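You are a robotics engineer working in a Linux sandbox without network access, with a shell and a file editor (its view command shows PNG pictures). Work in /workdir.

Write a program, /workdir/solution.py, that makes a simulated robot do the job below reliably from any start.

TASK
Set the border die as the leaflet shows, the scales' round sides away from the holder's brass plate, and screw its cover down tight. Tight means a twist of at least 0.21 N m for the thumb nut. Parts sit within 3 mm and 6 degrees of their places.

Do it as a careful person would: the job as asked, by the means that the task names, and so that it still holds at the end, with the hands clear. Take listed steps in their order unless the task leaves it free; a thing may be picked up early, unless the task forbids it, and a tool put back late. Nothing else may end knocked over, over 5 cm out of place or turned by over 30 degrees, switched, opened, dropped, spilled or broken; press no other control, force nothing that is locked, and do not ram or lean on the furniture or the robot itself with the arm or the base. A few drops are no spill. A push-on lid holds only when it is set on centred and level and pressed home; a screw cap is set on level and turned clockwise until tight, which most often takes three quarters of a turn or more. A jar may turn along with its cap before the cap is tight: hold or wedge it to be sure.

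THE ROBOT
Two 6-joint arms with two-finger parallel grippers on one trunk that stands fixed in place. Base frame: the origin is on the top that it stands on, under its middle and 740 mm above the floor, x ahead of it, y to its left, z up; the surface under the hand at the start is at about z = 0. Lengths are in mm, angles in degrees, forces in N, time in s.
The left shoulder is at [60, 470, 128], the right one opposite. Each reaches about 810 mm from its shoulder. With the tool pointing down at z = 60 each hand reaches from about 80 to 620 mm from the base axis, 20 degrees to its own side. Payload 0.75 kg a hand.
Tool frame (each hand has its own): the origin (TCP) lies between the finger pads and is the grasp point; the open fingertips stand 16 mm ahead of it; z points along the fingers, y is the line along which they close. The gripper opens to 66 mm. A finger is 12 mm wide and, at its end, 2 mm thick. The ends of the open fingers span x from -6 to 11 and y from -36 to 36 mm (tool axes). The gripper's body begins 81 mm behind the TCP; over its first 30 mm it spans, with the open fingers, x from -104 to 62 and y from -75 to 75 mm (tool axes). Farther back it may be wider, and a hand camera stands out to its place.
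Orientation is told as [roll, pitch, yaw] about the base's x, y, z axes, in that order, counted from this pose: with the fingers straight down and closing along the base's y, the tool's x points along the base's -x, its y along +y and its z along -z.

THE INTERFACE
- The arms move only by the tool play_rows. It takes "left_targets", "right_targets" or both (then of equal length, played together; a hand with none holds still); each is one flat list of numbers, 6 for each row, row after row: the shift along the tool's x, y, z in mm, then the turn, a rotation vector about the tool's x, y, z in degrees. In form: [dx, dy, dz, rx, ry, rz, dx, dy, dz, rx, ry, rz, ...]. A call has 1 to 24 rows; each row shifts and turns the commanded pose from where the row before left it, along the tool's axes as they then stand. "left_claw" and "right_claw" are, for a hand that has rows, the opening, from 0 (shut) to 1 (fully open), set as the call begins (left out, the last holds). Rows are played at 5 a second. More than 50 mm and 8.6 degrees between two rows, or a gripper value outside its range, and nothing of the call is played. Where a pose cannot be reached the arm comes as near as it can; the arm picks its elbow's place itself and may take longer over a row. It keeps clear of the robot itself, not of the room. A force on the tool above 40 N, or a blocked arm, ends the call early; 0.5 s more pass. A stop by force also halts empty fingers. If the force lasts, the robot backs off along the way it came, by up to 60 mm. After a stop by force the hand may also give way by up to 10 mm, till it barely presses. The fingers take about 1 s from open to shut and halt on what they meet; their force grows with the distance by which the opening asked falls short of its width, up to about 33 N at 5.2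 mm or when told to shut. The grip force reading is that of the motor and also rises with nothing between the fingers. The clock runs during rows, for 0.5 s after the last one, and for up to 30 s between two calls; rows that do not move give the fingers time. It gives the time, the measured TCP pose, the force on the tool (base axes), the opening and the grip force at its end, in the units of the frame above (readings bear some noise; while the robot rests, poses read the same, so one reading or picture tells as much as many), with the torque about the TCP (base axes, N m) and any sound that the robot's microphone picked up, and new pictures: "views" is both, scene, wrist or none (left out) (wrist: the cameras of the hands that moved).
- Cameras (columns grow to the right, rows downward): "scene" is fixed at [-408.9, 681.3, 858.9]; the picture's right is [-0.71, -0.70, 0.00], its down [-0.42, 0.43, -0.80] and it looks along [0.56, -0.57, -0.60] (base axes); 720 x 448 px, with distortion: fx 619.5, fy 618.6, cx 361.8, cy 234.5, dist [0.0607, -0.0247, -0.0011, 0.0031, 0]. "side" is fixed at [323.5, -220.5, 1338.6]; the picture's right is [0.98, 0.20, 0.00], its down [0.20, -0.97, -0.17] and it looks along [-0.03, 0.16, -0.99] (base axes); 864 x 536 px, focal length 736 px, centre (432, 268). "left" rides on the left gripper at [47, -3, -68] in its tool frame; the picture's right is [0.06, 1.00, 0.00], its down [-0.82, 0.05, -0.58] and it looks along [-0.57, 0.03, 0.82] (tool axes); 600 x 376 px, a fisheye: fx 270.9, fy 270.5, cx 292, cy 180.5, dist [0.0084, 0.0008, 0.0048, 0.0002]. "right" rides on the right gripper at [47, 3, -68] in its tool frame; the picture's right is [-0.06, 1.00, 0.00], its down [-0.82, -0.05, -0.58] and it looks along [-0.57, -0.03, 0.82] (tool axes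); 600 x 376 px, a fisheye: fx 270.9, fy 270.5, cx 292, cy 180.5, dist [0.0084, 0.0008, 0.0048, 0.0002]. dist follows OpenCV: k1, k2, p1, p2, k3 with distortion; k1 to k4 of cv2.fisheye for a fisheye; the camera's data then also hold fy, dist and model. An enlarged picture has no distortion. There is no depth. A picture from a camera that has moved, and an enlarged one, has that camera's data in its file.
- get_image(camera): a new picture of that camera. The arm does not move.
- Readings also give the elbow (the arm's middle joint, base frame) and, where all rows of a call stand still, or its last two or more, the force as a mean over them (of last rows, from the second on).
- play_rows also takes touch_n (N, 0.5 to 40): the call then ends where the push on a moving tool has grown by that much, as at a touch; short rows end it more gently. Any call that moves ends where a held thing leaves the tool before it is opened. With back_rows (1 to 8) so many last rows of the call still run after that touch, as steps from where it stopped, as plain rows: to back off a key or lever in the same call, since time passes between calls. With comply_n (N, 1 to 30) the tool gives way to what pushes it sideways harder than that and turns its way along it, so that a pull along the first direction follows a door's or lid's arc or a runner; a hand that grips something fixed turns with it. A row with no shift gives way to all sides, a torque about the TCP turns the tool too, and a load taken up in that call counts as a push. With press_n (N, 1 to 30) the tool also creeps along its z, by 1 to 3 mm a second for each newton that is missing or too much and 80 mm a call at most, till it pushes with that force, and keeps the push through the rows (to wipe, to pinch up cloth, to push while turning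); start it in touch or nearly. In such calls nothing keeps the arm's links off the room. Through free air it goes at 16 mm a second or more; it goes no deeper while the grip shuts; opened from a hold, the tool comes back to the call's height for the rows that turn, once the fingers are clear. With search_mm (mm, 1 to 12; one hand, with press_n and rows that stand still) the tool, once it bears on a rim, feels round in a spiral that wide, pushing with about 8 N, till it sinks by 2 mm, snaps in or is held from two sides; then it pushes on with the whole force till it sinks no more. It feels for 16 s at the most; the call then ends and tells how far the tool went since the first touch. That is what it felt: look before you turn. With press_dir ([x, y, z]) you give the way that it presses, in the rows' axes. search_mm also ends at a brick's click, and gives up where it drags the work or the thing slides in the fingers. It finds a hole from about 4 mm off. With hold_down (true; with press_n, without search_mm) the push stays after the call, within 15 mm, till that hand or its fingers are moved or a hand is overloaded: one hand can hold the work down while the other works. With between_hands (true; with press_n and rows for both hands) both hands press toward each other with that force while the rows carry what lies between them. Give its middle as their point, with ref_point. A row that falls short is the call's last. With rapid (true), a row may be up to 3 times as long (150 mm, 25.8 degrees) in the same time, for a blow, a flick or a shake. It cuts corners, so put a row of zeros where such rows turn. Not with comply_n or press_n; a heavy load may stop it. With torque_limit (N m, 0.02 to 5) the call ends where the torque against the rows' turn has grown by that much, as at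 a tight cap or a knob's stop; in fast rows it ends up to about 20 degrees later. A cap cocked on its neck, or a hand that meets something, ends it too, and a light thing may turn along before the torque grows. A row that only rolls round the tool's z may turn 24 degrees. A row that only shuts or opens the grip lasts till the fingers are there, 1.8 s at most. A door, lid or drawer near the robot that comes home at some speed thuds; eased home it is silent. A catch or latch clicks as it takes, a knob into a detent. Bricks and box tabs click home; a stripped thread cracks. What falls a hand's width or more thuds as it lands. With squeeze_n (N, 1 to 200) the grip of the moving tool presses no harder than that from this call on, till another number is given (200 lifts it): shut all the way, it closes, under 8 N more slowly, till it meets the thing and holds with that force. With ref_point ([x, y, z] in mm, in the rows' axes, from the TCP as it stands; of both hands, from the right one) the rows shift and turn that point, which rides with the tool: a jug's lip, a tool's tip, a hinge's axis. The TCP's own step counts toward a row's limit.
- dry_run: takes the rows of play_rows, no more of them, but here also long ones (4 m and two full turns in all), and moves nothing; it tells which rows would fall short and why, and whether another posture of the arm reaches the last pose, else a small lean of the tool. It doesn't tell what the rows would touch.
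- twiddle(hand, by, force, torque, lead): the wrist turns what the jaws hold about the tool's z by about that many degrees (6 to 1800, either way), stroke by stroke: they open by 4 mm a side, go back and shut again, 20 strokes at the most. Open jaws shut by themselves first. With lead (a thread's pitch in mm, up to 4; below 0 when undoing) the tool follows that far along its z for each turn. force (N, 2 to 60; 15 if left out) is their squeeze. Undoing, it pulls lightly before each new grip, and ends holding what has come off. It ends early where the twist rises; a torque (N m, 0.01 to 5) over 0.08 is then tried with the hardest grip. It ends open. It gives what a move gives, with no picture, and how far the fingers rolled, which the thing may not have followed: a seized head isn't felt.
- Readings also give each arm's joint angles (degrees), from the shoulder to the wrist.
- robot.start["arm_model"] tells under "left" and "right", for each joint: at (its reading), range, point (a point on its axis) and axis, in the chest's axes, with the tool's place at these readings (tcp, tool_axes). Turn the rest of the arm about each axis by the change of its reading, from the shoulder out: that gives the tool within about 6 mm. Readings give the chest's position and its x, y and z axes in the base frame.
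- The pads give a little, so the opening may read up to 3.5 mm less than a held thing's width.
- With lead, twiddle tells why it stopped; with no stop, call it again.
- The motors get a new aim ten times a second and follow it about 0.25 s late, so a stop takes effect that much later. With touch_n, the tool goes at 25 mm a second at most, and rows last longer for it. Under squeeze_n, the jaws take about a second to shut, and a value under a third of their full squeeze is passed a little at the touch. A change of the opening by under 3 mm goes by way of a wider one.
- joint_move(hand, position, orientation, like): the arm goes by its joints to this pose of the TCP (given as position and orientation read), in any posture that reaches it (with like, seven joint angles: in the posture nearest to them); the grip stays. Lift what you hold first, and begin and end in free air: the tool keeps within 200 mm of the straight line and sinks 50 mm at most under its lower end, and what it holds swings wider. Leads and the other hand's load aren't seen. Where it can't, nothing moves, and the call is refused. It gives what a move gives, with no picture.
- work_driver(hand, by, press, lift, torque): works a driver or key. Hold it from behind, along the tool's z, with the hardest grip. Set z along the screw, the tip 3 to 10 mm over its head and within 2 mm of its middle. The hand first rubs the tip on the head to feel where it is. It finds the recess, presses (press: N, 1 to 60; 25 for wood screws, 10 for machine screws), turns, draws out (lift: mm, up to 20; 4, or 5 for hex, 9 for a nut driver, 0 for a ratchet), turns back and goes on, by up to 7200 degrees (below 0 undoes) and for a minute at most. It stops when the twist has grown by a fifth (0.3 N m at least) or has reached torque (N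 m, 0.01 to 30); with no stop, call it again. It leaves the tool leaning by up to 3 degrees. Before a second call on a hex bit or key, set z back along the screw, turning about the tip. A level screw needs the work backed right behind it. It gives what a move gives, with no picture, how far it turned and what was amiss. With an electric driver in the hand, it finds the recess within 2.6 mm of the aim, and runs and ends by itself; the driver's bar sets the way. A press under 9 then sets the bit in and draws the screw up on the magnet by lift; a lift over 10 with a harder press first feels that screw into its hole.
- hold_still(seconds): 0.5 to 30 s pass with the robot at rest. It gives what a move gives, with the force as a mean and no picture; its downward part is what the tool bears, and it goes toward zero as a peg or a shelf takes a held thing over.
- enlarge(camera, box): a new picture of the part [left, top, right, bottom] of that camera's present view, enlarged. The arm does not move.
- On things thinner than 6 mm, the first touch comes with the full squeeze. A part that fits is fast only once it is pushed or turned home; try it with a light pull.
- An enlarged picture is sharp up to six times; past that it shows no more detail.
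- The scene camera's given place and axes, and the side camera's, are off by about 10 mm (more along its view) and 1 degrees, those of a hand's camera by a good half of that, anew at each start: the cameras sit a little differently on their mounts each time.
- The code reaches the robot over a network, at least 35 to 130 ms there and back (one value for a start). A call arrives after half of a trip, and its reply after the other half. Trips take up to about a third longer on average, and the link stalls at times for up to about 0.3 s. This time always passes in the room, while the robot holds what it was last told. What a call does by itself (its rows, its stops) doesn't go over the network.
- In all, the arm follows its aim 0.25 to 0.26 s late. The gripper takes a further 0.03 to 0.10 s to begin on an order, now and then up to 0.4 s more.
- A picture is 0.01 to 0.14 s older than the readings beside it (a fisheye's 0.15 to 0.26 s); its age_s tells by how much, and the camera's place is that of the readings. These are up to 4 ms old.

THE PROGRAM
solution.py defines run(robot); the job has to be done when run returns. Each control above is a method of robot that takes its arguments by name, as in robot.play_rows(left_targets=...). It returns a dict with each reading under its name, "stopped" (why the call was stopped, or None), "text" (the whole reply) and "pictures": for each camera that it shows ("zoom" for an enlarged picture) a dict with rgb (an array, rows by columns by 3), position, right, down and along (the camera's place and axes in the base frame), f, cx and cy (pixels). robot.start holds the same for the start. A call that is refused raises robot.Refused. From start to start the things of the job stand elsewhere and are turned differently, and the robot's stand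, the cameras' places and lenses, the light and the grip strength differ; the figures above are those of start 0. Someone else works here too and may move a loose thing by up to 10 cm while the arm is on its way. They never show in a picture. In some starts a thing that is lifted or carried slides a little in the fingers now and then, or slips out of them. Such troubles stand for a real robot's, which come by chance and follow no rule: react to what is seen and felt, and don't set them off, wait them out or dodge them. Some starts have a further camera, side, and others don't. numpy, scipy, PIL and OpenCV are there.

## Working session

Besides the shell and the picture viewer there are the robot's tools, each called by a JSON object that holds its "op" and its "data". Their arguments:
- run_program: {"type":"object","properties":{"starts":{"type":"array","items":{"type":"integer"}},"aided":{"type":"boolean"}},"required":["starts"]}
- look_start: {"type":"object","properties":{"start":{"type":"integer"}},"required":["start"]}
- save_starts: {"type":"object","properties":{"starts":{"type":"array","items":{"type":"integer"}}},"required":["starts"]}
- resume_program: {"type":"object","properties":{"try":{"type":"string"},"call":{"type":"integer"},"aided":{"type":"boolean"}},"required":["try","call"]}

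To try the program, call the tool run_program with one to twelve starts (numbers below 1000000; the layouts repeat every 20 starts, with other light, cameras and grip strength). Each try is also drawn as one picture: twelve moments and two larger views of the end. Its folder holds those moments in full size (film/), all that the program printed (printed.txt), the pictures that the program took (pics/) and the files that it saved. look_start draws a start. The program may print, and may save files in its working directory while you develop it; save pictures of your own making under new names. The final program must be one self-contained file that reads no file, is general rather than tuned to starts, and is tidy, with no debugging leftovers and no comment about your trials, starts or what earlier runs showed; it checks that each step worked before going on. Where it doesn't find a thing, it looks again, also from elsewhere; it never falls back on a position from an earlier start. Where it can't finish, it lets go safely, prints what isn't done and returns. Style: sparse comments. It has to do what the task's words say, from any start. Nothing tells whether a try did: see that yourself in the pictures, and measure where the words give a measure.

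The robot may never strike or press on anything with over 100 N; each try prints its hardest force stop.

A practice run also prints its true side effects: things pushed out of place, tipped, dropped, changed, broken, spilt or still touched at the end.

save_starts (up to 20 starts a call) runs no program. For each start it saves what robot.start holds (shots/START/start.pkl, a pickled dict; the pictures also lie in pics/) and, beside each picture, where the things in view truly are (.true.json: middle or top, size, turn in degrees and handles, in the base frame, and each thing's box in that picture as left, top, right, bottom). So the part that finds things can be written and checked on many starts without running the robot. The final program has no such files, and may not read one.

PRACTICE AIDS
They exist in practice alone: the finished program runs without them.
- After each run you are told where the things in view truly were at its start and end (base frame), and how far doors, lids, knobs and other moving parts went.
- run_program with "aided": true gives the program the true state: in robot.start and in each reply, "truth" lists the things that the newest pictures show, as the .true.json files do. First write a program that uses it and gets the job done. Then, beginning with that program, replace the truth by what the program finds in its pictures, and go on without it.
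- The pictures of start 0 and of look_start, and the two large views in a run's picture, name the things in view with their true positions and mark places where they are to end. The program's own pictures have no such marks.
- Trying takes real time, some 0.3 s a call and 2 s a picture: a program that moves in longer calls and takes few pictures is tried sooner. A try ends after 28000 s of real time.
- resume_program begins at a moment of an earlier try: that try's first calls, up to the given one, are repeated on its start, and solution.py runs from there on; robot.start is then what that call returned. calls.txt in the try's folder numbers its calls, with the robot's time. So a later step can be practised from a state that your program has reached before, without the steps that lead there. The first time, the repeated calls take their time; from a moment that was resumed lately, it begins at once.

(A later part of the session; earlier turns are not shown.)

View /workdir/v/s.png

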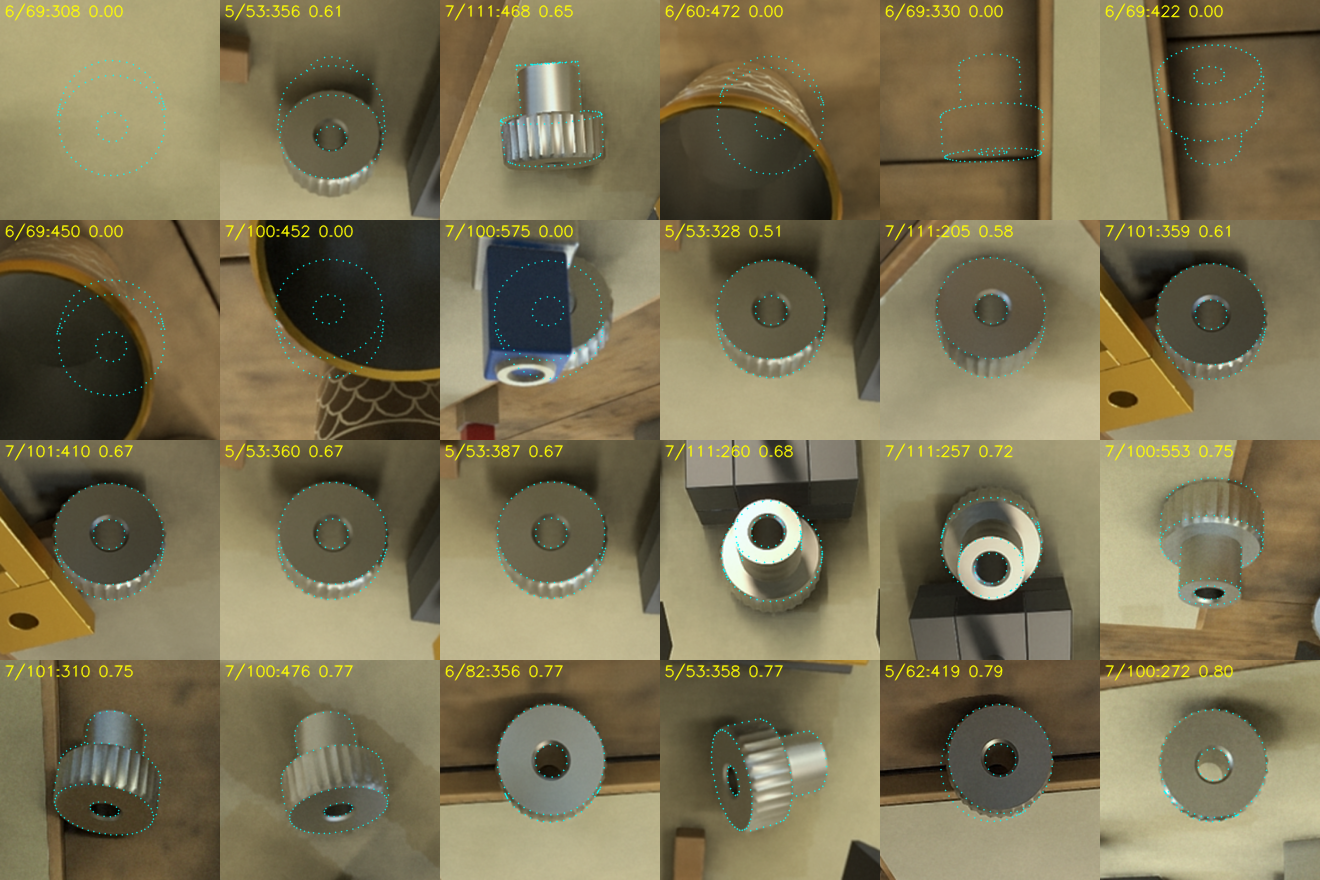

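```bash
cd /workdir && pkill -f replay.py; ls; wc -l src/*.py; cat build.sh; cat dev/hook.py
```

```text
D.pkl
__pycache__
build.sh
calls.py
dev
dl.sh
ed.py
ev.py
fing.pkl
hold.pkl
items.pkl
lg.sh
parfit.py
pics
pics.py
replay.py
runs
rv.py
shots
show.py
solution.py
src
src_011
src_016
src_024
src_024b
src_025
src_026
src_027
start0
t1.py
t10.py
t11.py
t12.py
t13.py
t14.py
t15.py
t16.py
t17.py
t18.py
t19.py
t2.py
t20.py
t21.py
t22.py
t23.py
t3.py
t30.py
t31.py
t32.py
t33.py
t34.py
t35.py
t36.py
t4.py
t40.py
t41.py
t42.py
t43.py
t44.py
t45.py
t46.py
t47.py
t48.py
t49.py
t5.py
t50.py
t51.py
t52.py
t53.py
t54.py
t55.py
t56.py
t57.py
t58.py
t59.py
t6.py
t60.py
t61.py
t62.py
t63.py
t7.py
t8.py
t9.py
tools.py
v
  312 src/p1.py
  243 src/p2.py
  243 src/p3.py
  353 src/p4.py
  174 src/p5.py
  616 src/p6.py
 1941 total
#!/bin/bash
# build.sh [experiment file]: joins the parts into solution.py
cd /workdir; cat src/p?.py dev/hook.py > dev/sol.py; cat dev/sol.py $1 > solution.py; python3 -m py_compile solution.py


import pickle as _pickle, time as _time
np.set_printoptions(precision=2, suppress=True, linewidth=200)
_LOG = []
def log(*a):
    if not _LOG: _LOG.append(open('log.txt', 'w'))
    print(*[round(float(x), 2) if isinstance(x, (float, np.floating)) else x for x in a], file=_LOG[0], flush=True)
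class Log:
    def __init__(s, robot):
        s.r = robot; s.start = robot.start; s.Refused = robot.Refused; s.f = open('log.pkl', 'wb'); s.n = 0; s.put('start', {}, robot.start)
    def put(s, n, kw, r):
        r = dict(r)
        if 'pictures' in r: r['pictures'] = {c: {k: (v if k != 'rgb' else cv2.imencode('.png', v, [cv2.IMWRITE_PNG_COMPRESSION, 1])[1]) for k, v in p.items()} for c, p in r['pictures'].items()}
        _pickle.dump((n, kw, r), s.f); s.f.flush()
    def __getattr__(s, n):
        def f(**kw):
            r = getattr(s.r, n)(**kw); s.n += 1; s.put(n, kw, r)
            if n == 'enlarge': log('  [pic %d]' % s.n)
            if r.get('stopped'): log('  [%d stopped: %s]' % (s.n, r['stopped']))
            return r
        return f
def keep(name, obj):
    with open(name + '.pkl', 'ab') as f: _pickle.dump(obj, f)
def vdump(v): return (cv2.imencode('.png', v.rgb)[1], v.f, v.centre, v.pose, np.packbits(v.free), v.arm.name, v.read, v.arm.mount, v.arm.width)
def vload(d):
    rgb = cv2.imdecode(d[0], 1); v = View(rgb, d[1], d[2], d[3], np.unpackbits(d[4])[:rgb.shape[0] * rgb.shape[1]].reshape(rgb.shape[:2])); v.hand, v.read, v.mount, v.width = d[5:]; return v
def checkpoint(job, name, extra=None):
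    r = job.robot; job.robot = None
    for a in job.arms: a.robot = None; a.reply = {k: v for k, v in a.reply.items() if k not in ('pictures', 'truth')}
    import sys as _sys, types as _types
    m = _sys.modules.setdefault(Job.__module__, _types.ModuleType('x')); m.__dict__.update({k: globals()[k] for k in ('Job', 'Arm', 'Scene', 'Part', 'Shape')})
    with open('ck_%s_%d.pkl' % (name, r.n), 'wb') as f: _pickle.dump((job, extra), f)
    job.robot = r
    for a in job.arms: a.robot = r
    log('== checkpoint', name, r.n, 'cpu', _time.process_time())
def restore(robot, path):
    import glob as _glob
    class U(_pickle.Unpickler):
        def find_class(s, m, n): return globals()[n] if n in ('Job', 'Arm', 'Scene', 'Part', 'Shape') else super().find_class(m, n)
    job, extra = U(open(_glob.glob('/workdir/runs/' + path)[0], 'rb')).load(); job.robot = robot
    for a in job.arms: a.robot = robot
    for p in job.scene.parts: p.shape = SHAPES[p.kind]
    return job, extra
```

```bash
cd /workdir && cat src/p1.py src/p2.py src/p3.py
```

```text
"""Sets the border die: six dies into the holder, the cover over them, both thumb nuts tight.

All measuring is done with the hand cameras, by fitting edge models of the parts to enlarged
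pictures. Views of the holder calibrate each arm. Lengths are in mm, angles in radians, and
poses are 4 x 4 matrices.
"""
from contextlib import contextmanager, suppress
from functools import cached_property
from itertools import product

import cv2
import numpy as np
from numpy.linalg import inv, norm
from scipy.spatial.transform import Rotation

DEG = np.pi / 180
EX, EY, EZ = np.eye(3)
DOWN = np.diag([-1.0, 1.0, -1.0])

# The holder's frame: origin on the board under its middle, x away from the brass plate.
ORDER = ("red", "blue", "green", "yellow", "blue", "red")
POCKETS = (65.0, 39.0, 13.0, -13.0, -39.0, -65.0)
STUDS = (98.0, -98.0)
BOARD_TOP = 12.0
RIM, POCKET_FLOOR, STUD_TOP = 23.0, 10.0, 59.0
SHOULDER, DIE_TOP = 23.0, 46.0
COVER_TOP, NUT_TOP = 8.6, 26.0
COVER_SEAT = POCKET_FLOOR + SHOULDER
NUT_SEAT = COVER_SEAT + COVER_TOP
THREAD, PITCH = 7.0, 1.25  # a nut drops over its stud and then screws down this far

# Parts of a hand camera's picture to enlarge.
WIDE, MIDDLE, NEAR, WHOLE = (100, 0, 500, 150), (150, 0, 450, 188), (180, 0, 420, 190), (140, 60, 460, 340)


# ---------------------------------------------------------------- poses

def pose(p=(0, 0, 0), R=np.eye(3)):
    T = np.eye(4)
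    T[:3, :3], T[:3, 3] = R, p
    return T


def rot(v):
    return cv2.Rodrigues(np.asarray(v, float))[0]


def rotvec(R):
    return Rotation.from_matrix(R).as_rotvec()


def shift(x=0.0, y=0.0, z=0.0):
    return pose((x, y, z))


def turn(v):
    return pose(R=rot(v))


def twist(d):
    return pose(d[:3], rot(d[3:]))


def untwist(T):
    return np.r_[T[:3, 3], rotvec(T[:3, :3])]


def apply(T, X):
    return np.asarray(X, float) @ T[:3, :3].T + T[:3, 3]


def unit(v):
    return v / (norm(v, axis=-1, keepdims=True) + 1e-12)


def squared(R):
    U, _, V = np.linalg.svd(R)
    return U @ V


def tilt(T):
    return np.arccos(np.clip(T[2, 2], -1, 1))


def heading(T):
    return np.arctan2(T[1, 0] - T[0, 1], T[0, 0] + T[1, 1])


def spread(mm, deg):
    """Weights of a prior on a pose, from its standard deviations."""
    return np.diag(1 / np.r_[np.ones(3) * mm, np.ones(3) * deg * DEG] ** 2)


# ---------------------------------------------------------------- shapes

def rect(x0, x1, y0, y1):
    return np.array([[x0, y0], [x1, y0], [x1, y1], [x0, y1]], float)


def square(w, y=0.0):
    return rect(-w / 2, w / 2, y - w / 2, y + w / 2)


def circle(r, y=0.0, n=24):
    a = np.arange(n) * 2 * np.pi / n
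    return np.c_[r * np.cos(a), y + r * np.sin(a)]


def corners(poly, *heights):
    return np.array([[x, y, z] for z in heights for x, y in poly])


def solid(poly, z0, z1):
    """The planes (normal, offset) of a prism."""
    d = unit(np.roll(poly, -1, 0) - poly)
    n = np.c_[d[:, 1], -d[:, 0]]
    return np.r_[np.c_[n, np.zeros(len(n)), (n * poly).sum(1)], [[0, 0, 1, z1], [0, 0, -1, -z0]]]


def moved(planes, T):
    normals = planes[:, :3] @ T[:3, :3].T
    return np.c_[normals, planes[:, 3] + normals @ T[:3, 3]]


def clearance(solids, points, margins=0.0):
    return min(((planes[:, :3] @ points.T - planes[:, 3:]).max(0) - margins).min() for planes in solids)


def hidden(solids, eye, X, grow):
    out = np.zeros(len(X), bool)
    for planes in solids:
        d = (X - eye) @ planes[:, :3].T
        t = (planes[:, 3] + grow - planes[:, :3] @ eye) / np.where(abs(d) < 1e-9, 1e-9, d)
        out |= np.where(d < 0, t, 0).max(1).clip(0) < np.where(d >= 0, t, 1).min(1).clip(None, 1)
    return out


class Shape:
    """Convex solids, and samples of their edges: point, tangent, two face normals, weight, outline only."""

    def __init__(self, step):
        self.step, self.rows, self.solids, self.points = step, [], [], np.zeros((0, 3))

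    def edge(self, a, b, n1=EZ, n2=EZ, weight=1.0, outline=False):
        a, b = np.array(a, float), np.array(b, float)
        n = max(1, round(norm(b - a) / self.step))
        for t in (np.arange(n) + 0.5) / n:
            self.rows.append(np.r_[a + t * (b - a), unit(b - a), n1, n2, weight, outline])

    def rim(self, poly, z, weight=1.0, facing=EZ):
        for a, b in zip(poly, np.roll(poly, -1, 0)):
            self.edge([*a, z], [*b, z], facing, facing, weight)
        return self

    def prism(self, poly, z0, z1, top=1.0, side=1.0, foot=1.0):
        planes = solid(poly, z0, z1)
        normals = planes[:-2, :3]
        for a, b, n, m in zip(poly, np.roll(poly, -1, 0), normals, np.roll(normals, 1, 0)):
            if top:
                self.edge([*a, z1], [*b, z1], n, EZ, top)
            if foot:
                self.edge([*a, z0], [*b, z0], n, -EZ, foot)
            if side:
                self.edge([*a, z0], [*a, z1], n, m, side, len(poly) > 8)
        self.solids.append(planes)
        self.points = np.r_[self.points, corners(poly, z0, z1)]
        return self

    @cached_property
    def table(self):
        return np.array(self.rows)

    @cached_property
    def middle(self):
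        return (self.points.min(0) + self.points.max(0)) / 2

    @cached_property
    def radius(self):
        return norm(self.points - self.middle, axis=1).max()


def joined(things):
    """One shape made of several, each at its pose."""
    whole = Shape(0)
    for shape, T in things:
        t = shape.table
        directions = (t[:, 3:12].reshape(-1, 3) @ T[:3, :3].T).reshape(-1, 9)
        whole.rows += list(np.c_[apply(T, t[:, :3]), directions, t[:, 12:]])
        whole.solids += [moved(planes, T) for planes in shape.solids]
        whole.points = np.r_[whole.points, apply(T, shape.points)]
    return whole


def lowest(shape, R):
    return (shape.points @ R[2]).min()


def holder_shape():
    s = Shape(4).prism(rect(-23.95, 23.95, -116, 116), 0.4, RIM - 0.1, foot=0.4)
    s.prism(rect(-25.3, -15, -40, 40), 1, 23.7, foot=0, side=0)
    for y in POCKETS:
        s.rim(square(20.86, y), RIM - 0.1)
    for y in STUDS:
        s.prism(circle(3.9, y, 16), RIM, STUD_TOP - 0.5, top=0.15, foot=0)
    return s


def cover_shape():
    s = Shape(4).prism(rect(-18.85, 18.85, -113.9, 113.9), 0.2, 8.8, foot=0.6)
    s.solids = [solid(bar * side, 0.2, 8.8) for side in (1, -1)
                for bar in (rect(8.8, 18.85, -114, 114), rect(-18.85, 18.85, 74.2, 114))]
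    for side in (1, -1):
        s.rim(circle(4.8, STUDS[0] * side, 12), 8.8)
        s.edge([-18, 82.2 * side, 8.8], [18, 82.2 * side, 8.8])
        for z, weight in ((8.8, 1), (0.2, 0.6)):
            s.edge([8.8 * side, -74, z], [8.8 * side, 74, z], weight=weight)
            s.edge([-8, 74.2 * side, z], [8, 74.2 * side, z], weight=6)
    return s


HEAD = corners(square(15.4), SHOULDER, 44.7)
FOOT = corners(square(19.5), 0.3, 22.7)
ARC = np.linspace(0, np.pi, 11)
EMBLEMS = {"red": np.c_[6.75 * np.cos(ARC), 11.1 * np.sin(ARC) - 5.3][:, ::-1] * [1, -1],
           "blue": circle(6.2, 0, 16), "yellow": circle(6.9, 0, 4), "green": circle(5.0, 0, 8)}


def die_shape(kind):
    """The scale's round side is along x."""
    s = Shape(2).prism(square(19.5), 0.3, 22.7, 0.5, 0.5, 0.5).prism(square(15.4), 22.7, 44.7)
    if kind == "green":
        return s.rim(circle(1, 0, 16) * np.tile([[6.9], [3.3]], (8, 1)), DIE_TOP, 0.6)
    s.prism(EMBLEMS[kind], 44.7, DIE_TOP, side=0, foot=0.4)
    if kind == "blue":
        s.rim(circle(3.75, 0, 10), DIE_TOP)
    return s


def paint_spots(kind):
    """Spots on a die's head: point, normal, and whether the white emblem is there."""
    spots = []
    for x, y in np.ndindex(13, 13):
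        x, y = x - 6.0, y - 6.0
        inside = cv2.pointPolygonTest(EMBLEMS[kind].astype(np.float32), (x, y), True)
        inside = {"blue": min(inside, np.hypot(x, y) - 3.75), "green": inside - 1.2 * np.sign(inside) * min(
            abs(inside) / 1.2, 1)}.get(kind, inside)
        if abs(inside) > 0.7:
            spots.append([x, y, DIE_TOP - 0.3, 0, 0, 1, inside > 0])
    for k, y, z in np.ndindex(4, 5, 7):
        R = rot(k * np.pi / 2 * EZ)
        spots.append([*R @ [7.7, 3 * y - 6, 27 + 2.5 * z], *R[:, 0], 0])
    return np.array(spots)


def nut_shape():
    s = Shape(2).prism(circle(14.8), 14.6, 25, top=0, side=0.7, foot=0.35).prism(circle(8.7), 0.3, 14.6, top=0)
    for a, b in zip(circle(14.15), np.roll(circle(14.15), -1, 0)):
        s.edge([*a, NUT_TOP], [*b, NUT_TOP], unit(np.r_[a + b, 0]))
    s.points = np.r_[s.points, corners(circle(14.15), NUT_TOP)]
    return s.rim(circle(4.25, 0, 14), 25.2, 2).rim(circle(4.5, 0, 14), 0.3, 2, -EZ)


def knurl_shape():
    s = Shape(2.5)
    for x, y in circle(1, 0, 36):
        s.edge([14.8 * x, 14.8 * y, 16], [14.8 * x, 14.8 * y, 24], [x, y, 0])
    return s


def finger_outline(width, side):
    """What the hand's camera sees of one finger, from its root round the tip and back."""
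    points = np.array([[-25.7, 6.6, -50], [-1.6, 0, 16.1], [8.4, 0, 16], [8.4, 1.6, 16], [12.6, 11.2, -5.3],
                       [19.5, 26, -40]])
    return (points + [0, width / 2 - 0.13, 0]) * [1, side, 1]


def finger_shape(width):
    s = Shape(1.5)
    for side in (-1, 1):
        points = finger_outline(width, side)[:5]
        points[0] += 0.3 * (points[1] - points[0])
            s.edge(a, b, -EZ, -EZ)
    return s


def block(near, far, step):
    """Points that fill a tapering block, given by (x0, x1, y0, y1, z) of its two ends."""
    layers = np.linspace(near, far, int(abs(far[4] - near[4]) / step) + 2)
    return np.array([[x, y, z] for x0, x1, y0, y1, z in layers for x in np.linspace(x0, x1, int((x1 - x0) / step) + 2)
                     for y in np.linspace(y0, y1, int((y1 - y0) / step) + 2)])


FINGER_SECTIONS = (-1.6, 8.4, 0, 1.6, 16), (-9, 12.6, 0, 11.2, -5), (-22, 20, 4, 26, -40), (-30, 33, 6, 26, -58)
FINGER = np.concatenate([block(a, b, step) for a, b, step in zip(FINGER_SECTIONS, FINGER_SECTIONS[1:], (6, 11, 14))])
PALM = np.concatenate([block((*section, z0), (*section, z1), 17) for section, z0, z1 in (
    ((-36, 30, -78, 78), -81, -97), ((36, 66, -20, 20), -70, -103), ((-120, -40, -22, 22), -103, -153),
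    ((-33, 33, -33, 33), -115, -250))])


def hand_points(width):
    finger = FINGER + [0, width / 2, 0]
    return np.r_[finger, finger * [1, -1, 1], PALM]


HOLDER, KNURL = holder_shape(), knurl_shape()
NUT_CORE = np.r_[corners(circle(12.5, 0, 16), 17, 23), corners(circle(6.5, 0, 10), 3, 7, 11, 17, 24)]
SPOTS = {kind: paint_spots(kind) for kind in EMBLEMS}
SHAPES = {kind: die_shape(kind) for kind in EMBLEMS} | {
    "nut": nut_shape(), "cover": cover_shape(), "tumbler": Shape(3).prism(circle(24), 0, 58, side=0.3, foot=0),
    "tray": Shape(5).prism(circle(161, 0, 40), 0, 41, side=0, foot=0)}
BATTENS = [solid(rect(54, 110, y - 6, y + 6), 0, BOARD_TOP + 8) for y in (-80, 80)]  # in the board's frame


# ---------------------------------------------------------------- pictures

HUES = {"red": (-2, 15, 0.45), "yellow": (52, 11, 0.58), "green": (130, 40, 0.23), "blue": (218, 26, 0.3)}
SURROUND = corners(np.r_[circle(24.5, 0, 60), circle(29, 0, 60)], 0)


def doubled(n):
    return np.c_[n[:, 0] ** 2 - n[:, 1] ** 2, 2 * n[:, 0] * n[:, 1]]


class View:
    """A pinhole picture. `pose` is the camera's; fits work on poses of parts in the camera's frame."""

    def __init__(self, rgb, f, centre, camera, free=None):
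        self.rgb, self.f, self.centre, self.pose = rgb, f, np.array(centre, float), camera
        self.free = np.ones(rgb.shape[:2], np.uint8) if free is None else free
        self.found = {}

    @cached_property
    def tone(self):
        return cv2.GaussianBlur(np.log(self.rgb.astype(np.float32) + 25), (0, 0), 0.8)

    @cached_property
    def grain(self):
        """Each pixel's edge direction, doubled, with a length that saturates for a clear edge."""
        gx, gy = cv2.Sobel(self.tone, -1, 1, 0) / 8, cv2.Sobel(self.tone, -1, 0, 1) / 8
        xx, yy, xy = (gx * gx).sum(2), (gy * gy).sum(2), (gx * gy).sum(2)
        field = np.dstack([xx - yy, 2 * xy]) * (self.free / (xx + yy + 0.05 ** 2))[..., None]
        return cv2.GaussianBlur(field.astype(np.float32), (0, 0), 1.0)

    @cached_property
    def hsv(self):
        return cv2.cvtColor(cv2.GaussianBlur(self.rgb.astype(np.float32), (0, 0), 0.7) + 2, cv2.COLOR_RGB2HSV)

    def pixel(self, X):
        return X[..., :2] / np.maximum(X[..., 2:], 1) * self.f + self.centre

    def project(self, X):
        return self.pixel(apply(inv(self.pose), X))

    def ray(self, u):
        d = (np.asarray(u, float) - self.centre) / self.f
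        return unit(np.concatenate([d, np.ones(d.shape[:-1] + (1,))], -1) @ self.pose[:3, :3].T)

    def on_plane(self, u, z):
        d = self.ray(u)
        return self.pose[:3, 3] + d * (z - self.pose[2, 3]) / np.minimum(d[..., 2:], -0.05)

    def shows(self, u, margin=3):
        h, w = self.free.shape
        x, y = np.clip(u, 0, [w - 1, h - 1]).astype(int).T
        return (u > margin).all(-1) & (u < [w - 1 - margin, h - 1 - margin]).all(-1) & (self.free[y, x] > 0)

    def mask_fingers(self, mount, width):
        for side in (-1, 1):
            points = finger_outline(width, side)
            points = np.r_[points, [points[-1] + [0, 150 * side, 0], points[0] + [0, 150 * side, 0]]]
            outline = np.round(self.pixel(apply(inv(mount), points))).astype(np.int32)
            cv2.fillPoly(self.free, [outline], 0)
            cv2.polylines(self.free, [outline], True, 0, 9)

    def from_above(self, z, scale, half):
        """The picture as a camera at the same place, looking straight down, would take it."""
        camera = pose(self.pose[:3, 3], DOWN)
        f, n = scale * (camera[2, 3] - z), int(2 * half * scale)
        K = np.array([[self.f, 0, self.centre[0]], [0, self.f, self.centre[1]], [0, 0, 1]])
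        H = K @ self.pose[:3, :3].T @ DOWN @ inv([[f, 0, n / 2], [0, f, n / 2], [0, 0, 1]])
        rgb = cv2.GaussianBlur(self.rgb, (0, 0), max(0.3, 0.5 * self.f / f))
        rgb = cv2.warpPerspective(rgb, H, (n, n), flags=cv2.INTER_LINEAR | cv2.WARP_INVERSE_MAP)
        free = cv2.warpPerspective(self.free, H, (n, n), flags=cv2.INTER_NEAREST | cv2.WARP_INVERSE_MAP)
        free[np.tensordot(H[2, 1::-1], np.indices((n, n)), 1) + H[2, 2] < 0.1] = 0
        return View(rgb, f, (n / 2, n / 2), camera, cv2.erode(free, np.ones((7, 7))))

    def samples(self, shape, T, others=(), anywhere=False):
        t, eye = shape.table, inv(T)[:3, 3]
        first, second = (((eye - t[:, :3]) * t[:, k:k + 3]).sum(1) > 0 for k in (6, 9))
        t = t[np.where(t[:, 13] > 0, first != second, first | second)]
        X = apply(T, t[:, :3])
        t = t[(X[:, 2] > 20) & (anywhere | self.shows(self.pixel(X)))]
        t = t[~hidden(shape.solids, eye, t[:, :3], -0.15)]
        for other, place in others:
            t = t[~hidden(other.solids, inv(place)[:3, 3], apply(inv(place) @ T, t[:, :3]), 0.8)]
        return t

    def lines(self, t, T):
        X = apply(T, t[:, :3])
< truncated lines 401-512 >
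...(unit(inv(T)[:3, 3] - t[:, :3]) * t[:, 6:9]).sum(1) - 0.25).clip(0) * self.shows(u)
        x, y = np.round(u[weight > 0]).astype(int).T
        along = (self.grain[y, x] * doubled(n[weight > 0])).sum(1)
        return (weight[weight > 0] @ along + 0.25) / (weight.sum() + 1)

    def clutter(self, point):
        """How many edges there are round a point; on a patterned surface any outline seems to fit."""
        grain = self.lookup(self.grain, point + SURROUND)
        return norm(grain, axis=1).sum() / (len(grain) + 1)

    def standout(self, T):
        """The share of a nut at a pose that looks unlike anything round it."""
        shades = np.array([[1 / 3, 3, 0], [1 / 3, 0, 3], [1 / 3, -3, -3]])
        inner, outer = (self.lookup(self.tone, X) @ shades
                        for X in (apply(T, NUT_CORE), apply(T, SHAPES["nut"].middle) + SURROUND))
        return (norm(inner[:, None] - outer, axis=2).min(1, initial=0.2) / 0.2).sum() / (len(inner) + 1)

    def resting(self, shape, R, z, centre, u):
        """The pose of a shape that rests on height z, turned by R, with its point `centre` seen at pixel u."""
        return inv(self.pose) @ pose(self.on_plane(u, z - lowest(shape, R) + R[2] @ centre) - R @ centre, R)

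    def overlap(self, X, outline):
        hull = cv2.convexHull(self.pixel(X).astype(np.float32))
        common = cv2.intersectConvexConvex(hull, outline)[0]
        return common / (cv2.contourArea(hull) + cv2.contourArea(outline) - common)

    def sweep(self, shape, z, turns, scale, tiles=1, peaks=1, count=3, near=None, least=0.1):
        """Poses (best first) at which the shape may rest on height z, turned in one of the given ways."""
        above, half = self.from_above(z + 20, scale, 330), 280 / tiles
        span, found = int(half * scale) + 2, []
        middles = above.pose[:2, 3] + (2 * np.array(list(np.ndindex(tiles, tiles))) + 1 - tiles) * half
        for middle in middles if near is None else [near[:2]]:
            for R in turns:
                T = inv(above.pose) @ pose([*middle, z - lowest(shape, R)], R)
                scores = above.scores(above.samples(shape, T, anywhere=True), T, span)
                for _ in range(peaks):
                    _, best, _, at = cv2.minMaxLoc(scores)
                    found.append((best, above.pose @ above.shifted(shape, T, np.array(at) - span)))
                    cv2.circle(scores, at, int(15 * scale), 0, -1)
        kept = []
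        for best, T in sorted(found, key=lambda f: -f[0]):
            if best > least and len(kept) < count and sum(norm(T[:3, 3] - K[:3, 3]) < 25 for K in kept) < 3:
                kept.append(T)
        return [inv(self.pose) @ T for T in kept]


# ---------------------------------------------------------------- arms

class Trouble(Exception):
    """A step did not work; the caller may try it anew."""


class Arm:
    """One arm. Joint angles here are true ones: the readings plus the calibrated offsets."""

    JOINTS = [0, 1, 3, 4, 5, 6]
    RAISE = np.array([0, -1, 0, 0, 1, 0])

    def __init__(self, robot, name):
        self.robot, self.name, self.side = robot, name, 1 if name == "left" else -1
        start = robot.start
        model, chest = start["arm_model"][name], np.array(start["chest position"], float)
        self.zero, self.limits = (np.array(model[key])[self.JOINTS] * DEG for key in ("at", "range"))
        self.pivots = np.array(model["point"])[self.JOINTS] + chest
        self.axes = unit(np.array(model["axis"])[self.JOINTS])
        self.tool = pose(model["tcp"] + chest, squared(np.transpose(model["tool_axes"])))
        self.offset, self.sag, self.gains = np.zeros(6), np.zeros(6), np.ones(3)
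        self.lag = np.array([0.3, 0.75, 0.3, 0.1, 0.2, 0.2]) * DEG  # how far friction holds a joint off its aim
        self.idle = []  # the wrist's torque while it rolls with nothing in the fingers
        self.note(start)
        self.aim, self.synced = self.read, False
        picture = start["pictures"][name]
        camera = pose(picture["position"], squared(np.transpose([picture[k] for k in ("right", "down", "along")])))
        self.mount = self.finger_mount = self.given_mount = inv(self.fk(self.read)) @ camera

    def chain(self, q):
        R, t, axes, pivots = np.eye(3), np.zeros(3), [], []
        for axis, pivot, angle in zip(self.axes, self.pivots, q - self.zero):
            axes.append(R @ axis)
            pivots.append(R @ pivot + t)
            R = R @ rot(axis * angle)
            t = pivots[-1] - R @ pivot
        return pose(t, R) @ self.tool, np.array(axes), np.array(pivots)

    def fk(self, q):
        return self.chain(q)[0]

    def solve(self, T, q):
        for _ in range(25):
            now, axes, pivots = self.chain(q)
            error = np.r_[T[:3, 3] - now[:3, 3], 200 * rotvec(T[:3, :3] @ now[:3, :3].T)]
            if abs(error).max() < 0.01:
                return q
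            J = np.c_[np.cross(axes, now[:3, 3] - pivots), 200 * axes]
            step = np.linalg.solve(J @ J.T + 10 * np.eye(6), J @ error)
            q = q + step / max(1, abs(step).max() / 0.5)
        return None

    def ik(self, T):
        """Joint angles for a pose, or None where it lies too near the arm's limits."""
        wrist = apply(T, [0, 0, -200]) - self.pivots[1]
        if norm(wrist) > 599:
            return None
        q = np.array([np.arctan2(-self.side * wrist[1], wrist[0]), 0.5, 1.1, 0, 1.5, 0])
        q[5] = rotvec(self.fk(q)[:3, :3].T @ T[:3, :3]) @ self.tool[:3, :3].T @ self.axes[5]
        q = self.solve(T, q)
        if q is None:
            return None
        q = (q + np.pi) % (2 * np.pi) - np.pi
        read = q - self.offset
        inside = (read > self.limits[:, 0] + 4 * DEG).all() and (read < self.limits[:, 1] - 4 * DEG).all()
        return q if inside and read[2] > 16 * DEG and read[4] > 9 * DEG and not self.cramped(read) else None

    def cramped(self, q):
        """Whether the hand comes too near the upper arm or its base."""
        if q[2] < 125 * DEG:
            return False
        tool, _, (_, shoulder, elbow, *_) = self.chain(q)
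        body = np.r_[np.linspace(shoulder, elbow, 10), np.linspace(shoulder, shoulder * [1, 1, 0], 5)]
        return norm(apply(tool, hand_points(50))[:, None] - body, axis=2).min() < 112

    def note(self, reply):
        self.reply = reply
        angles = Rotation.from_euler("xyz", reply[self.name + "_orientation"], degrees=True)
        guess = np.array(reply[self.name + "_joint angles"])[self.JOINTS] * DEG
        q = self.solve(pose(reply[self.name + "_position"], angles.as_matrix() @ DOWN), guess)
        self.read = guess if q is None else q
        self.width = reply[self.name + "_width"]
        return reply

    @property
    def q(self):
        return self.read + self.offset

    @property
    def pose(self):
        return self.fk(self.q)

    def play(self, aims, claw=None, **options):
        """Plays the rows that take the commanded joints through `aims`; returns whether a set limit ended them."""
        for first in range(0, len(aims), 24):
            poses = [self.fk(q) for q in [self.aim, *aims[first:first + 24]]]
            rows = [untwist(inv(a) @ b) / [1, 1, 1, DEG, DEG, DEG] for a, b in zip(poses, poses[1:])]
            call = {self.name + "_targets": np.round(rows, 5).ravel().tolist(), **options}
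            if claw is not None:
                call[self.name + "_claw"] = float(np.clip(claw / 66, 0, 1))
            self.note(self.robot.play_rows(**call))
            self.aim = aims[first:first + 24][-1]
            if self.reply["stopped"] or "out of reach" in self.reply["text"]:
                self.aim, self.synced = self.read - self.sag, False
                if "left the tool" in self.reply["text"]:
                    raise Trouble("a part slipped out of the fingers")
                if not (options and self.reply["stopped"]):
                    raise Trouble("the arm was held up on its way")
                return True
        return False

    def steps(self, path, mm):
        """Commanded joints, a row apart, along true joint angles; each joint is led by its lag."""
        aims, last = [self.aim], self.q
        for q in path:
            lead = self.lag * np.tanh((q - last) / (0.2 * self.lag))
            start, goal, last = aims[-1], q - self.offset - self.sag + lead, q
            poses = [self.fk(start + (goal - start) * k / 6) for k in range(7)]
            d = np.array([untwist(inv(a) @ b) for a, b in zip(poses, poses[1:])])
            n = int(6 * max(norm(d[:, :3], axis=1).max() / mm, norm(d[:, 3:], axis=1).max() / (7.5 * DEG))) + 1
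            aims += [start + (goal - start) * (k + 1) / n for k in range(n)]
        return aims[1:]

    def follow(self, path, mm=35, learn=0.5, **options):
        aims, rest = self.steps(path, mm), path[-1] - self.offset - self.sag
        stopped = self.play(aims + [aims[-1]] * 2 + [(aims[-1] + rest) / 2, rest, rest], **options)
        if not stopped:
            self.sag = np.clip(self.sag + learn * (self.q - path[-1]), -2 * DEG, 2 * DEG)
        return stopped

    def glide(self, goals, mm, learn=0.0, **options):
        """Goes through poses along straight lines."""
        path = [self.q]
        for start, goal in zip([self.pose, *goals], goals):
            d = untwist(inv(start) @ goal)
            n = int(max(norm(d[:3]) / 12, norm(d[3:]) / (6 * DEG))) + 1
            for k in range(n):
                path.append(self.solve(start @ twist(d * (k + 1) / n), path[-1]))
                if path[-1] is None:
                    raise Trouble("a pose is out of reach")
        return self.follow(path[1:], mm, learn, **options)

    def feel_to(self, goal, mm):
        """Glides to a pose with care. The joints' friction can set off a stop too, but then the hand gets on."""
        for k in range(4):
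            before = self.pose[:3, 3]
            if not self.glide([goal], mm, 0.5, touch_n=8) or norm(self.pose[:3, 3] - goal[:3, 3]) < 6:
                return
            if k and norm(self.pose[:3, 3] - before) < 3:
                break
        raise Trouble("the fingers met something on the way to a part")

    def settle(self, goal, across, along=2.0, point=(0, 0, 0), rounds=6):
        """Corrects the pose in free air until a point of the tool is near enough to its place."""
        for _ in range(rounds):
            error = apply(self.pose, point) - apply(goal, point)
            log("   settle", error, rotvec(self.pose[:3, :3] @ goal[:3, :3].T) / DEG)
            if norm(error[:2]) < across and abs(error[2]) < along and norm(untwist(inv(goal) @ self.pose)[3:]) < 0.5 * DEG:
                break
            self.glide([goal], 10, 0.5)

    def sync(self):
        """Gives the robot's aim outright, since a stop leaves it at a place that is not told."""
        T, like, self.synced = self.fk(self.aim), np.insert(self.aim, 2, 0) / DEG, True
        angles = Rotation.from_matrix(T[:3, :3] @ DOWN).as_euler("xyz", degrees=True)
        with suppress(self.robot.Refused):
            self.note(self.robot.joint_move(hand=self.name, position=T[:3, 3].tolist(), orientation=angles.tolist(),
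                                            like=like.tolist()))

    def measure_friction(self):
        self.sync()
        centre, behind = self.aim, []
        for sign in (1, -1, 1, -1):
            self.play([centre + sign * 1.8 * DEG * k for k in (0, 0.3, 0.55, 0.75, 0.9, 1, 1, 1)])
            behind.append(self.aim - self.read)
        self.sag = -np.mean(behind, axis=0)
        self.lag = (self.lag + 2 * np.clip([1, -1, 1, -1] @ np.array(behind) / 4, 0.1 * DEG, 1.6 * DEG)) / 3
        log("friction", self.name, np.array(behind) / DEG, self.sag / DEG, self.lag / DEG)

    def grip(self, width):
        self.play([self.aim] * 2, claw=width)

    @property
    def rolled(self):
        """The last joint's angle, counted clockwise."""
        return -self.side * self.read[5]

    def roll(self, angle, pace, rest=0, **options):
        """Turns the last joint alone to an angle, by at most `pace` a row."""
        goal = np.r_[self.aim[:5], -self.side * angle]
        aims = np.linspace(self.aim, goal, int(abs(goal - self.aim)[5] / pace) + 2)[1:]
        return self.play([*aims, *[goal] * rest], **options)

    def strain(self, angle):
        """Rolls slowly on to an angle; returns the clockwise torque that the wrist then gives."""
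        self.roll(angle, 3.5 * DEG, rest=1)
        return self.reply[self.name + "_torque"][2]

    def raised(self, q, height):
        """The posture with the hand lifted by the shoulder."""
        q = q + self.RAISE * max(height, 0) / max(norm((self.fk(q)[:3, 3] - self.pivots[1])[:2]), 250)
        return np.clip(q, *(self.limits.T + self.offset + [[4 * DEG], [-4 * DEG]]))

    def picture(self, box, masked=True):
        picture = self.robot.enlarge(camera=self.name, box=list(box))["pictures"]["zoom"]
        view = View((picture["rgb"] * self.gains).astype(np.uint8), picture["f"],
                    (picture["cx"] - 0.5, picture["cy"] - 0.5), self.pose @ self.mount)
        view.arm, view.read = self, self.read
        if masked:
            view.mask_fingers(self.mount, self.width)
        return view


def calibrate(arms, sightings, holder):
    """Fits the arms' joint offsets and camera mounts, and the holder's place, to sightings of the holder."""
    size = 12 * len(arms) + 4
    each = np.r_[np.array([1.2, 1.5, 1.5, 2.5, 2.0, 2.0]) * DEG, [0.5] * 3, [0.25 * DEG] * 3]
    prior = 1 / np.r_[np.tile(each, len(arms)), 300, 300, 0.7, 3] ** 2
    for round_ in range(4):
        now = np.concatenate([np.r_[a.offset, untwist(a.mount @ inv(a.finger_mount))] for a in arms]
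                             + [[0, 0, holder[2, 3] - BOARD_TOP, 0]])
        H, g = np.diag(prior), -prior * now
        for arm, read, seen, weights in sightings:
            tool, axes, pivots = arm.chain(read + arm.offset)
            place = tool @ arm.mount @ seen
            error = untwist(inv(place) @ holder)
            axes, pivots = np.r_[axes, tool[:3, :3].T], np.r_[pivots, [tool[:3, 3]] * 3]
            turns = np.c_[np.cross(axes, place[:3, 3] - pivots), axes]
            J, k = np.zeros((size, 6)), 12 * arms.index(arm)
            J[k:k + 6], J[k + 6:k + 9, :3], J[k + 9:k + 12] = turns[:6], tool[:3, :3].T, turns[6:]
            J[-4:-1, :3], J[-1, 5] = -np.eye(3), -1
            J = (J.reshape(size, 2, 3) @ place[:3, :3]).reshape(size, 6)
            W = inv(inv(weights / 4 + spread(30, 10)) + inv(spread(0.6, 0.15)))
            if round_ > 1:
                W /= 1 + error @ W @ error / 25
            H, g = H + J @ W @ J.T, g + J @ W @ error
        step = np.linalg.solve(H, g)
        for arm, d in zip(arms, step[:-4].reshape(-1, 12)):
            arm.offset, arm.mount = arm.offset + d[:6], twist(d[6:]) @ arm.mount
        holder = shift(*step[-4:-1]) @ holder @ turn(step[-1] * EZ)
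    return holder
```

```bash
cd /workdir && sed -n 80,210p src/p2.py
```

```text
        X = apply(T, t[:, :3])
        t = t[(X[:, 2] > 20) & (anywhere | self.shows(self.pixel(X)))]
        t = t[~hidden(shape.solids, eye, t[:, :3], -0.15)]
        for other, place in others:
            t = t[~hidden(other.solids, inv(place)[:3, 3], apply(inv(place) @ T, t[:, :3]), 0.8)]
        return t

    def lines(self, t, T):
        X = apply(T, t[:, :3])
        u = self.pixel(X)
        d = unit(self.pixel(X + 0.1 * t[:, 3:6] @ T[:3, :3].T) - u)
        return X, u, d, np.c_[-d[:, 1], d[:, 0]]

    def scores(self, t, T, span):
        """How well edge samples agree with the picture, for shifts of up to `span` pixels."""
        if len(t) < 10:
            return np.zeros((2 * span + 1, 2 * span + 1), np.float32)
        _, u, _, n = self.lines(t, T)
        u = np.round(u).astype(int)
        low, size = u.min(0), np.ptp(u, axis=0) + 1
        pattern = np.zeros((size[1], size[0], 2), np.float32)
        np.add.at(pattern, tuple((u - low).T[::-1]), doubled(n) * t[:, 12:13] / t[:, 12].sum())
        move = np.array([[1, 0, span - low[0]], [0, 1, span - low[1]]], float)
        field = cv2.warpAffine(self.grain, move, tuple(size + 2 * span), flags=cv2.INTER_NEAREST)
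        return cv2.matchTemplate(field, pattern, cv2.TM_CCORR)

    def shifted(self, shape, T, pixels):
        return shift(*(pixels * apply(T, shape.table[:, :3].mean(0))[2] / self.f)) @ T

    def slide(self, shape, T, span, others=()):
        """The best score within `span` pixels, and the pose shifted there."""
        _, best, _, at = cv2.minMaxLoc(self.scores(self.samples(shape, T, others), T, span))
        return best, self.shifted(shape, T, np.array(at) - span)

    def match(self, t, T, reach):
        """For each sample, the offset to the nearest clear edge across it and that edge's strength."""
        X, u, d, n = self.lines(t, T)
        k = np.arange(-int(2.5 * reach) - 3, int(2.5 * reach) + 4.0)
        profile = sum(cv2.remap(self.tone, ((u + j * d)[:, None] + k[:, None] * n[:, None]).astype(np.float32),
                                None, cv2.INTER_LINEAR, borderMode=cv2.BORDER_REPLICATE) for j in (-2, 0, 2)) / 3
        g, k = norm(profile[:, 2:] - profile[:, :-2], axis=2), k[2:-2]
        a, b, c = g[:, :-2], g[:, 1:-1], g[:, 2:]
        strength = b ** 2 / (b ** 2 + 0.08 ** 2) * ((b >= a) & (b >= c))
        i = (strength * (1 + 0.25 * np.minimum(b, 1)) * np.exp(-0.5 * (k / (1.5 * reach)) ** 2)).argmax(1)
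        a, b, c, strength = (v[np.arange(len(i)), i] for v in (a, b, c, strength))
        return X, n, k[i] + np.clip(0.5 * (a - c) / np.minimum(a - 2 * b + c, -1e-6), -0.5, 0.5), strength

    def fit(self, shape, T, prior, reaches=(6, 4, 3, 2, 1.5, 1, 1), others=(), expected=None):
        """Returns the fitted pose, the share of edges that were found, and the fit's own weights."""
        expected = T if expected is None else expected
        quality, H = 0.0, np.zeros((6, 6))
        for reach in reaches:
            t = self.samples(shape, T, others)
            if len(t) < 12:
                return T, 0.0, np.zeros((6, 6))
            X, n, off, strength = self.match(t, T, reach)
            G = np.c_[n, -(n * X[:, :2]).sum(1) / X[:, 2]] * (self.f / X[:, 2:]) @ T[:3, :3]
            J = np.c_[G, np.cross(t[:, :3], G)]
            w = t[:, 12] * strength / (1 + (off / (0.7 * reach)) ** 2) / (4 * reach)
            H = (J.T * w) @ J
            T = T @ twist(np.linalg.solve(H + prior, J.T @ (w * off) + prior @ untwist(inv(T) @ expected)))
            length = t[:, 12] * norm(np.cross(unit(X), t[:, 3:6] @ T[:3, :3].T), axis=1)
            quality = length @ (strength * (abs(off) < 1.5)) / length.sum()
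        return T, quality, H

    def in_sight(self, shape, T, others):
        """The share of a shape's edges that nothing hides."""
        return len(self.samples(shape, T, others)) / (len(self.samples(shape, T, anywhere=True)) + 1)

    def lookup(self, image, X):
        """An image's values at those of some points, given in the camera's frame, that are in view."""
        u = self.pixel(X)
        x, y = np.round(u[self.shows(u, 1)]).astype(int).T
        return image[y, x]

    def colour(self, X):
        colours = self.lookup(self.rgb, X)
        return np.median(colours, axis=0) + 1 if len(colours) else np.ones(3)

    @cached_property
    def painted(self):
        h, s, v = cv2.split(self.hsv)
        return {kind: ((abs((h - hue + 180) % 360 - 180) < leeway) & (s > vivid) & (v > 28)) * self.free
                for kind, (hue, leeway, vivid) in HUES.items()}

    def tinted(self, kind, x, y):
        """How well pixels fit a die's paint, which may be washed out by glare or lie in deep shadow."""
        (hue, leeway, vivid), (h, s, v) = HUES[kind], self.hsv[y, x].T
        faint = (abs((h - hue + 180) % 360 - 180) < 1.4 * leeway) & (s > vivid - 0.2)
        return np.max([self.painted[kind][y, x], 0.8 * faint, 0.7 * (v < 30) * (kind in ("blue", "green"))], axis=0)

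    def patches(self, kind):
        """Convex outlines of the patches that have a die's colour."""
        mask = cv2.morphologyEx(self.painted[kind], cv2.MORPH_CLOSE, np.ones((3, 3)))
        outlines = cv2.findContours(cv2.medianBlur(mask, 3), cv2.RETR_EXTERNAL, cv2.CHAIN_APPROX_SIMPLE)[0]
        return [cv2.convexHull(c).astype(np.float32) for c in outlines if cv2.contourArea(c) > 40]

    def paint(self, kind, T, others=()):
        """How well the head's colour and the white emblem agree with a die's pose."""
        spots, eye = SPOTS[kind], inv(T)[:3, 3]
        X = apply(T, spots[:, :3])
        weight = ((unit(eye - spots[:, :3]) * spots[:, 3:6]).sum(1) - 0.2).clip(0) * self.shows(self.pixel(X))
        weight *= ~hidden(SHAPES[kind].solids[:1], eye, spots[:, :3], 0.5)
        for other, place in others:
            weight *= ~hidden(other.solids, inv(place)[:3, 3], apply(inv(place), X), 0.8)
        x, y = np.round(self.pixel(X[weight > 0])).astype(int).T
        weight, white = weight[weight > 0], spots[weight > 0, 6] > 0
        right = np.where(white, self.painted[kind][y, x] == 0, self.tinted(kind, x, y))
        return np.prod([(weight[k] @ right[k] + share * prior) / (weight[k].sum() + prior)
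                        for k, prior, share in ((white, 4, 1), (~white, 0.5, 0.6))])

    def spin(self, kind, T, others=()):
        """Of a red die's four quarter turns, the one that puts x along the scale's round side."""
        turns = [T @ turn(k * np.pi / 2 * EZ) for k in range(4 if kind == "red" else 1)]
        return max(turns, key=lambda T: self.paint(kind, T, others))

    def knurl(self, T):
        """How well the picture's grain runs along the ribs of a nut at a pose."""
        t = KNURL.table
        _, u, _, n = self.lines(t, T)
        weight = ((unit(inv(T)[:3, 3] - t[:, :3]) * t[:, 6:9]).sum(1) - 0.25).clip(0) * self.shows(u)
        x, y = np.round(u[weight > 0]).astype(int).T
        along = (self.grain[y, x] * doubled(n[weight > 0])).sum(1)
        return (weight[weight > 0] @ along + 0.25) / (weight.sum() + 1)

    def clutter(self, point):
        """How many edges there are round a point; on a patterned surface any outline seems to fit."""
        grain = self.lookup(self.grain, point + SURROUND)
        return norm(grain, axis=1).sum() / (len(grain) + 1)

    def standout(self, T):
```

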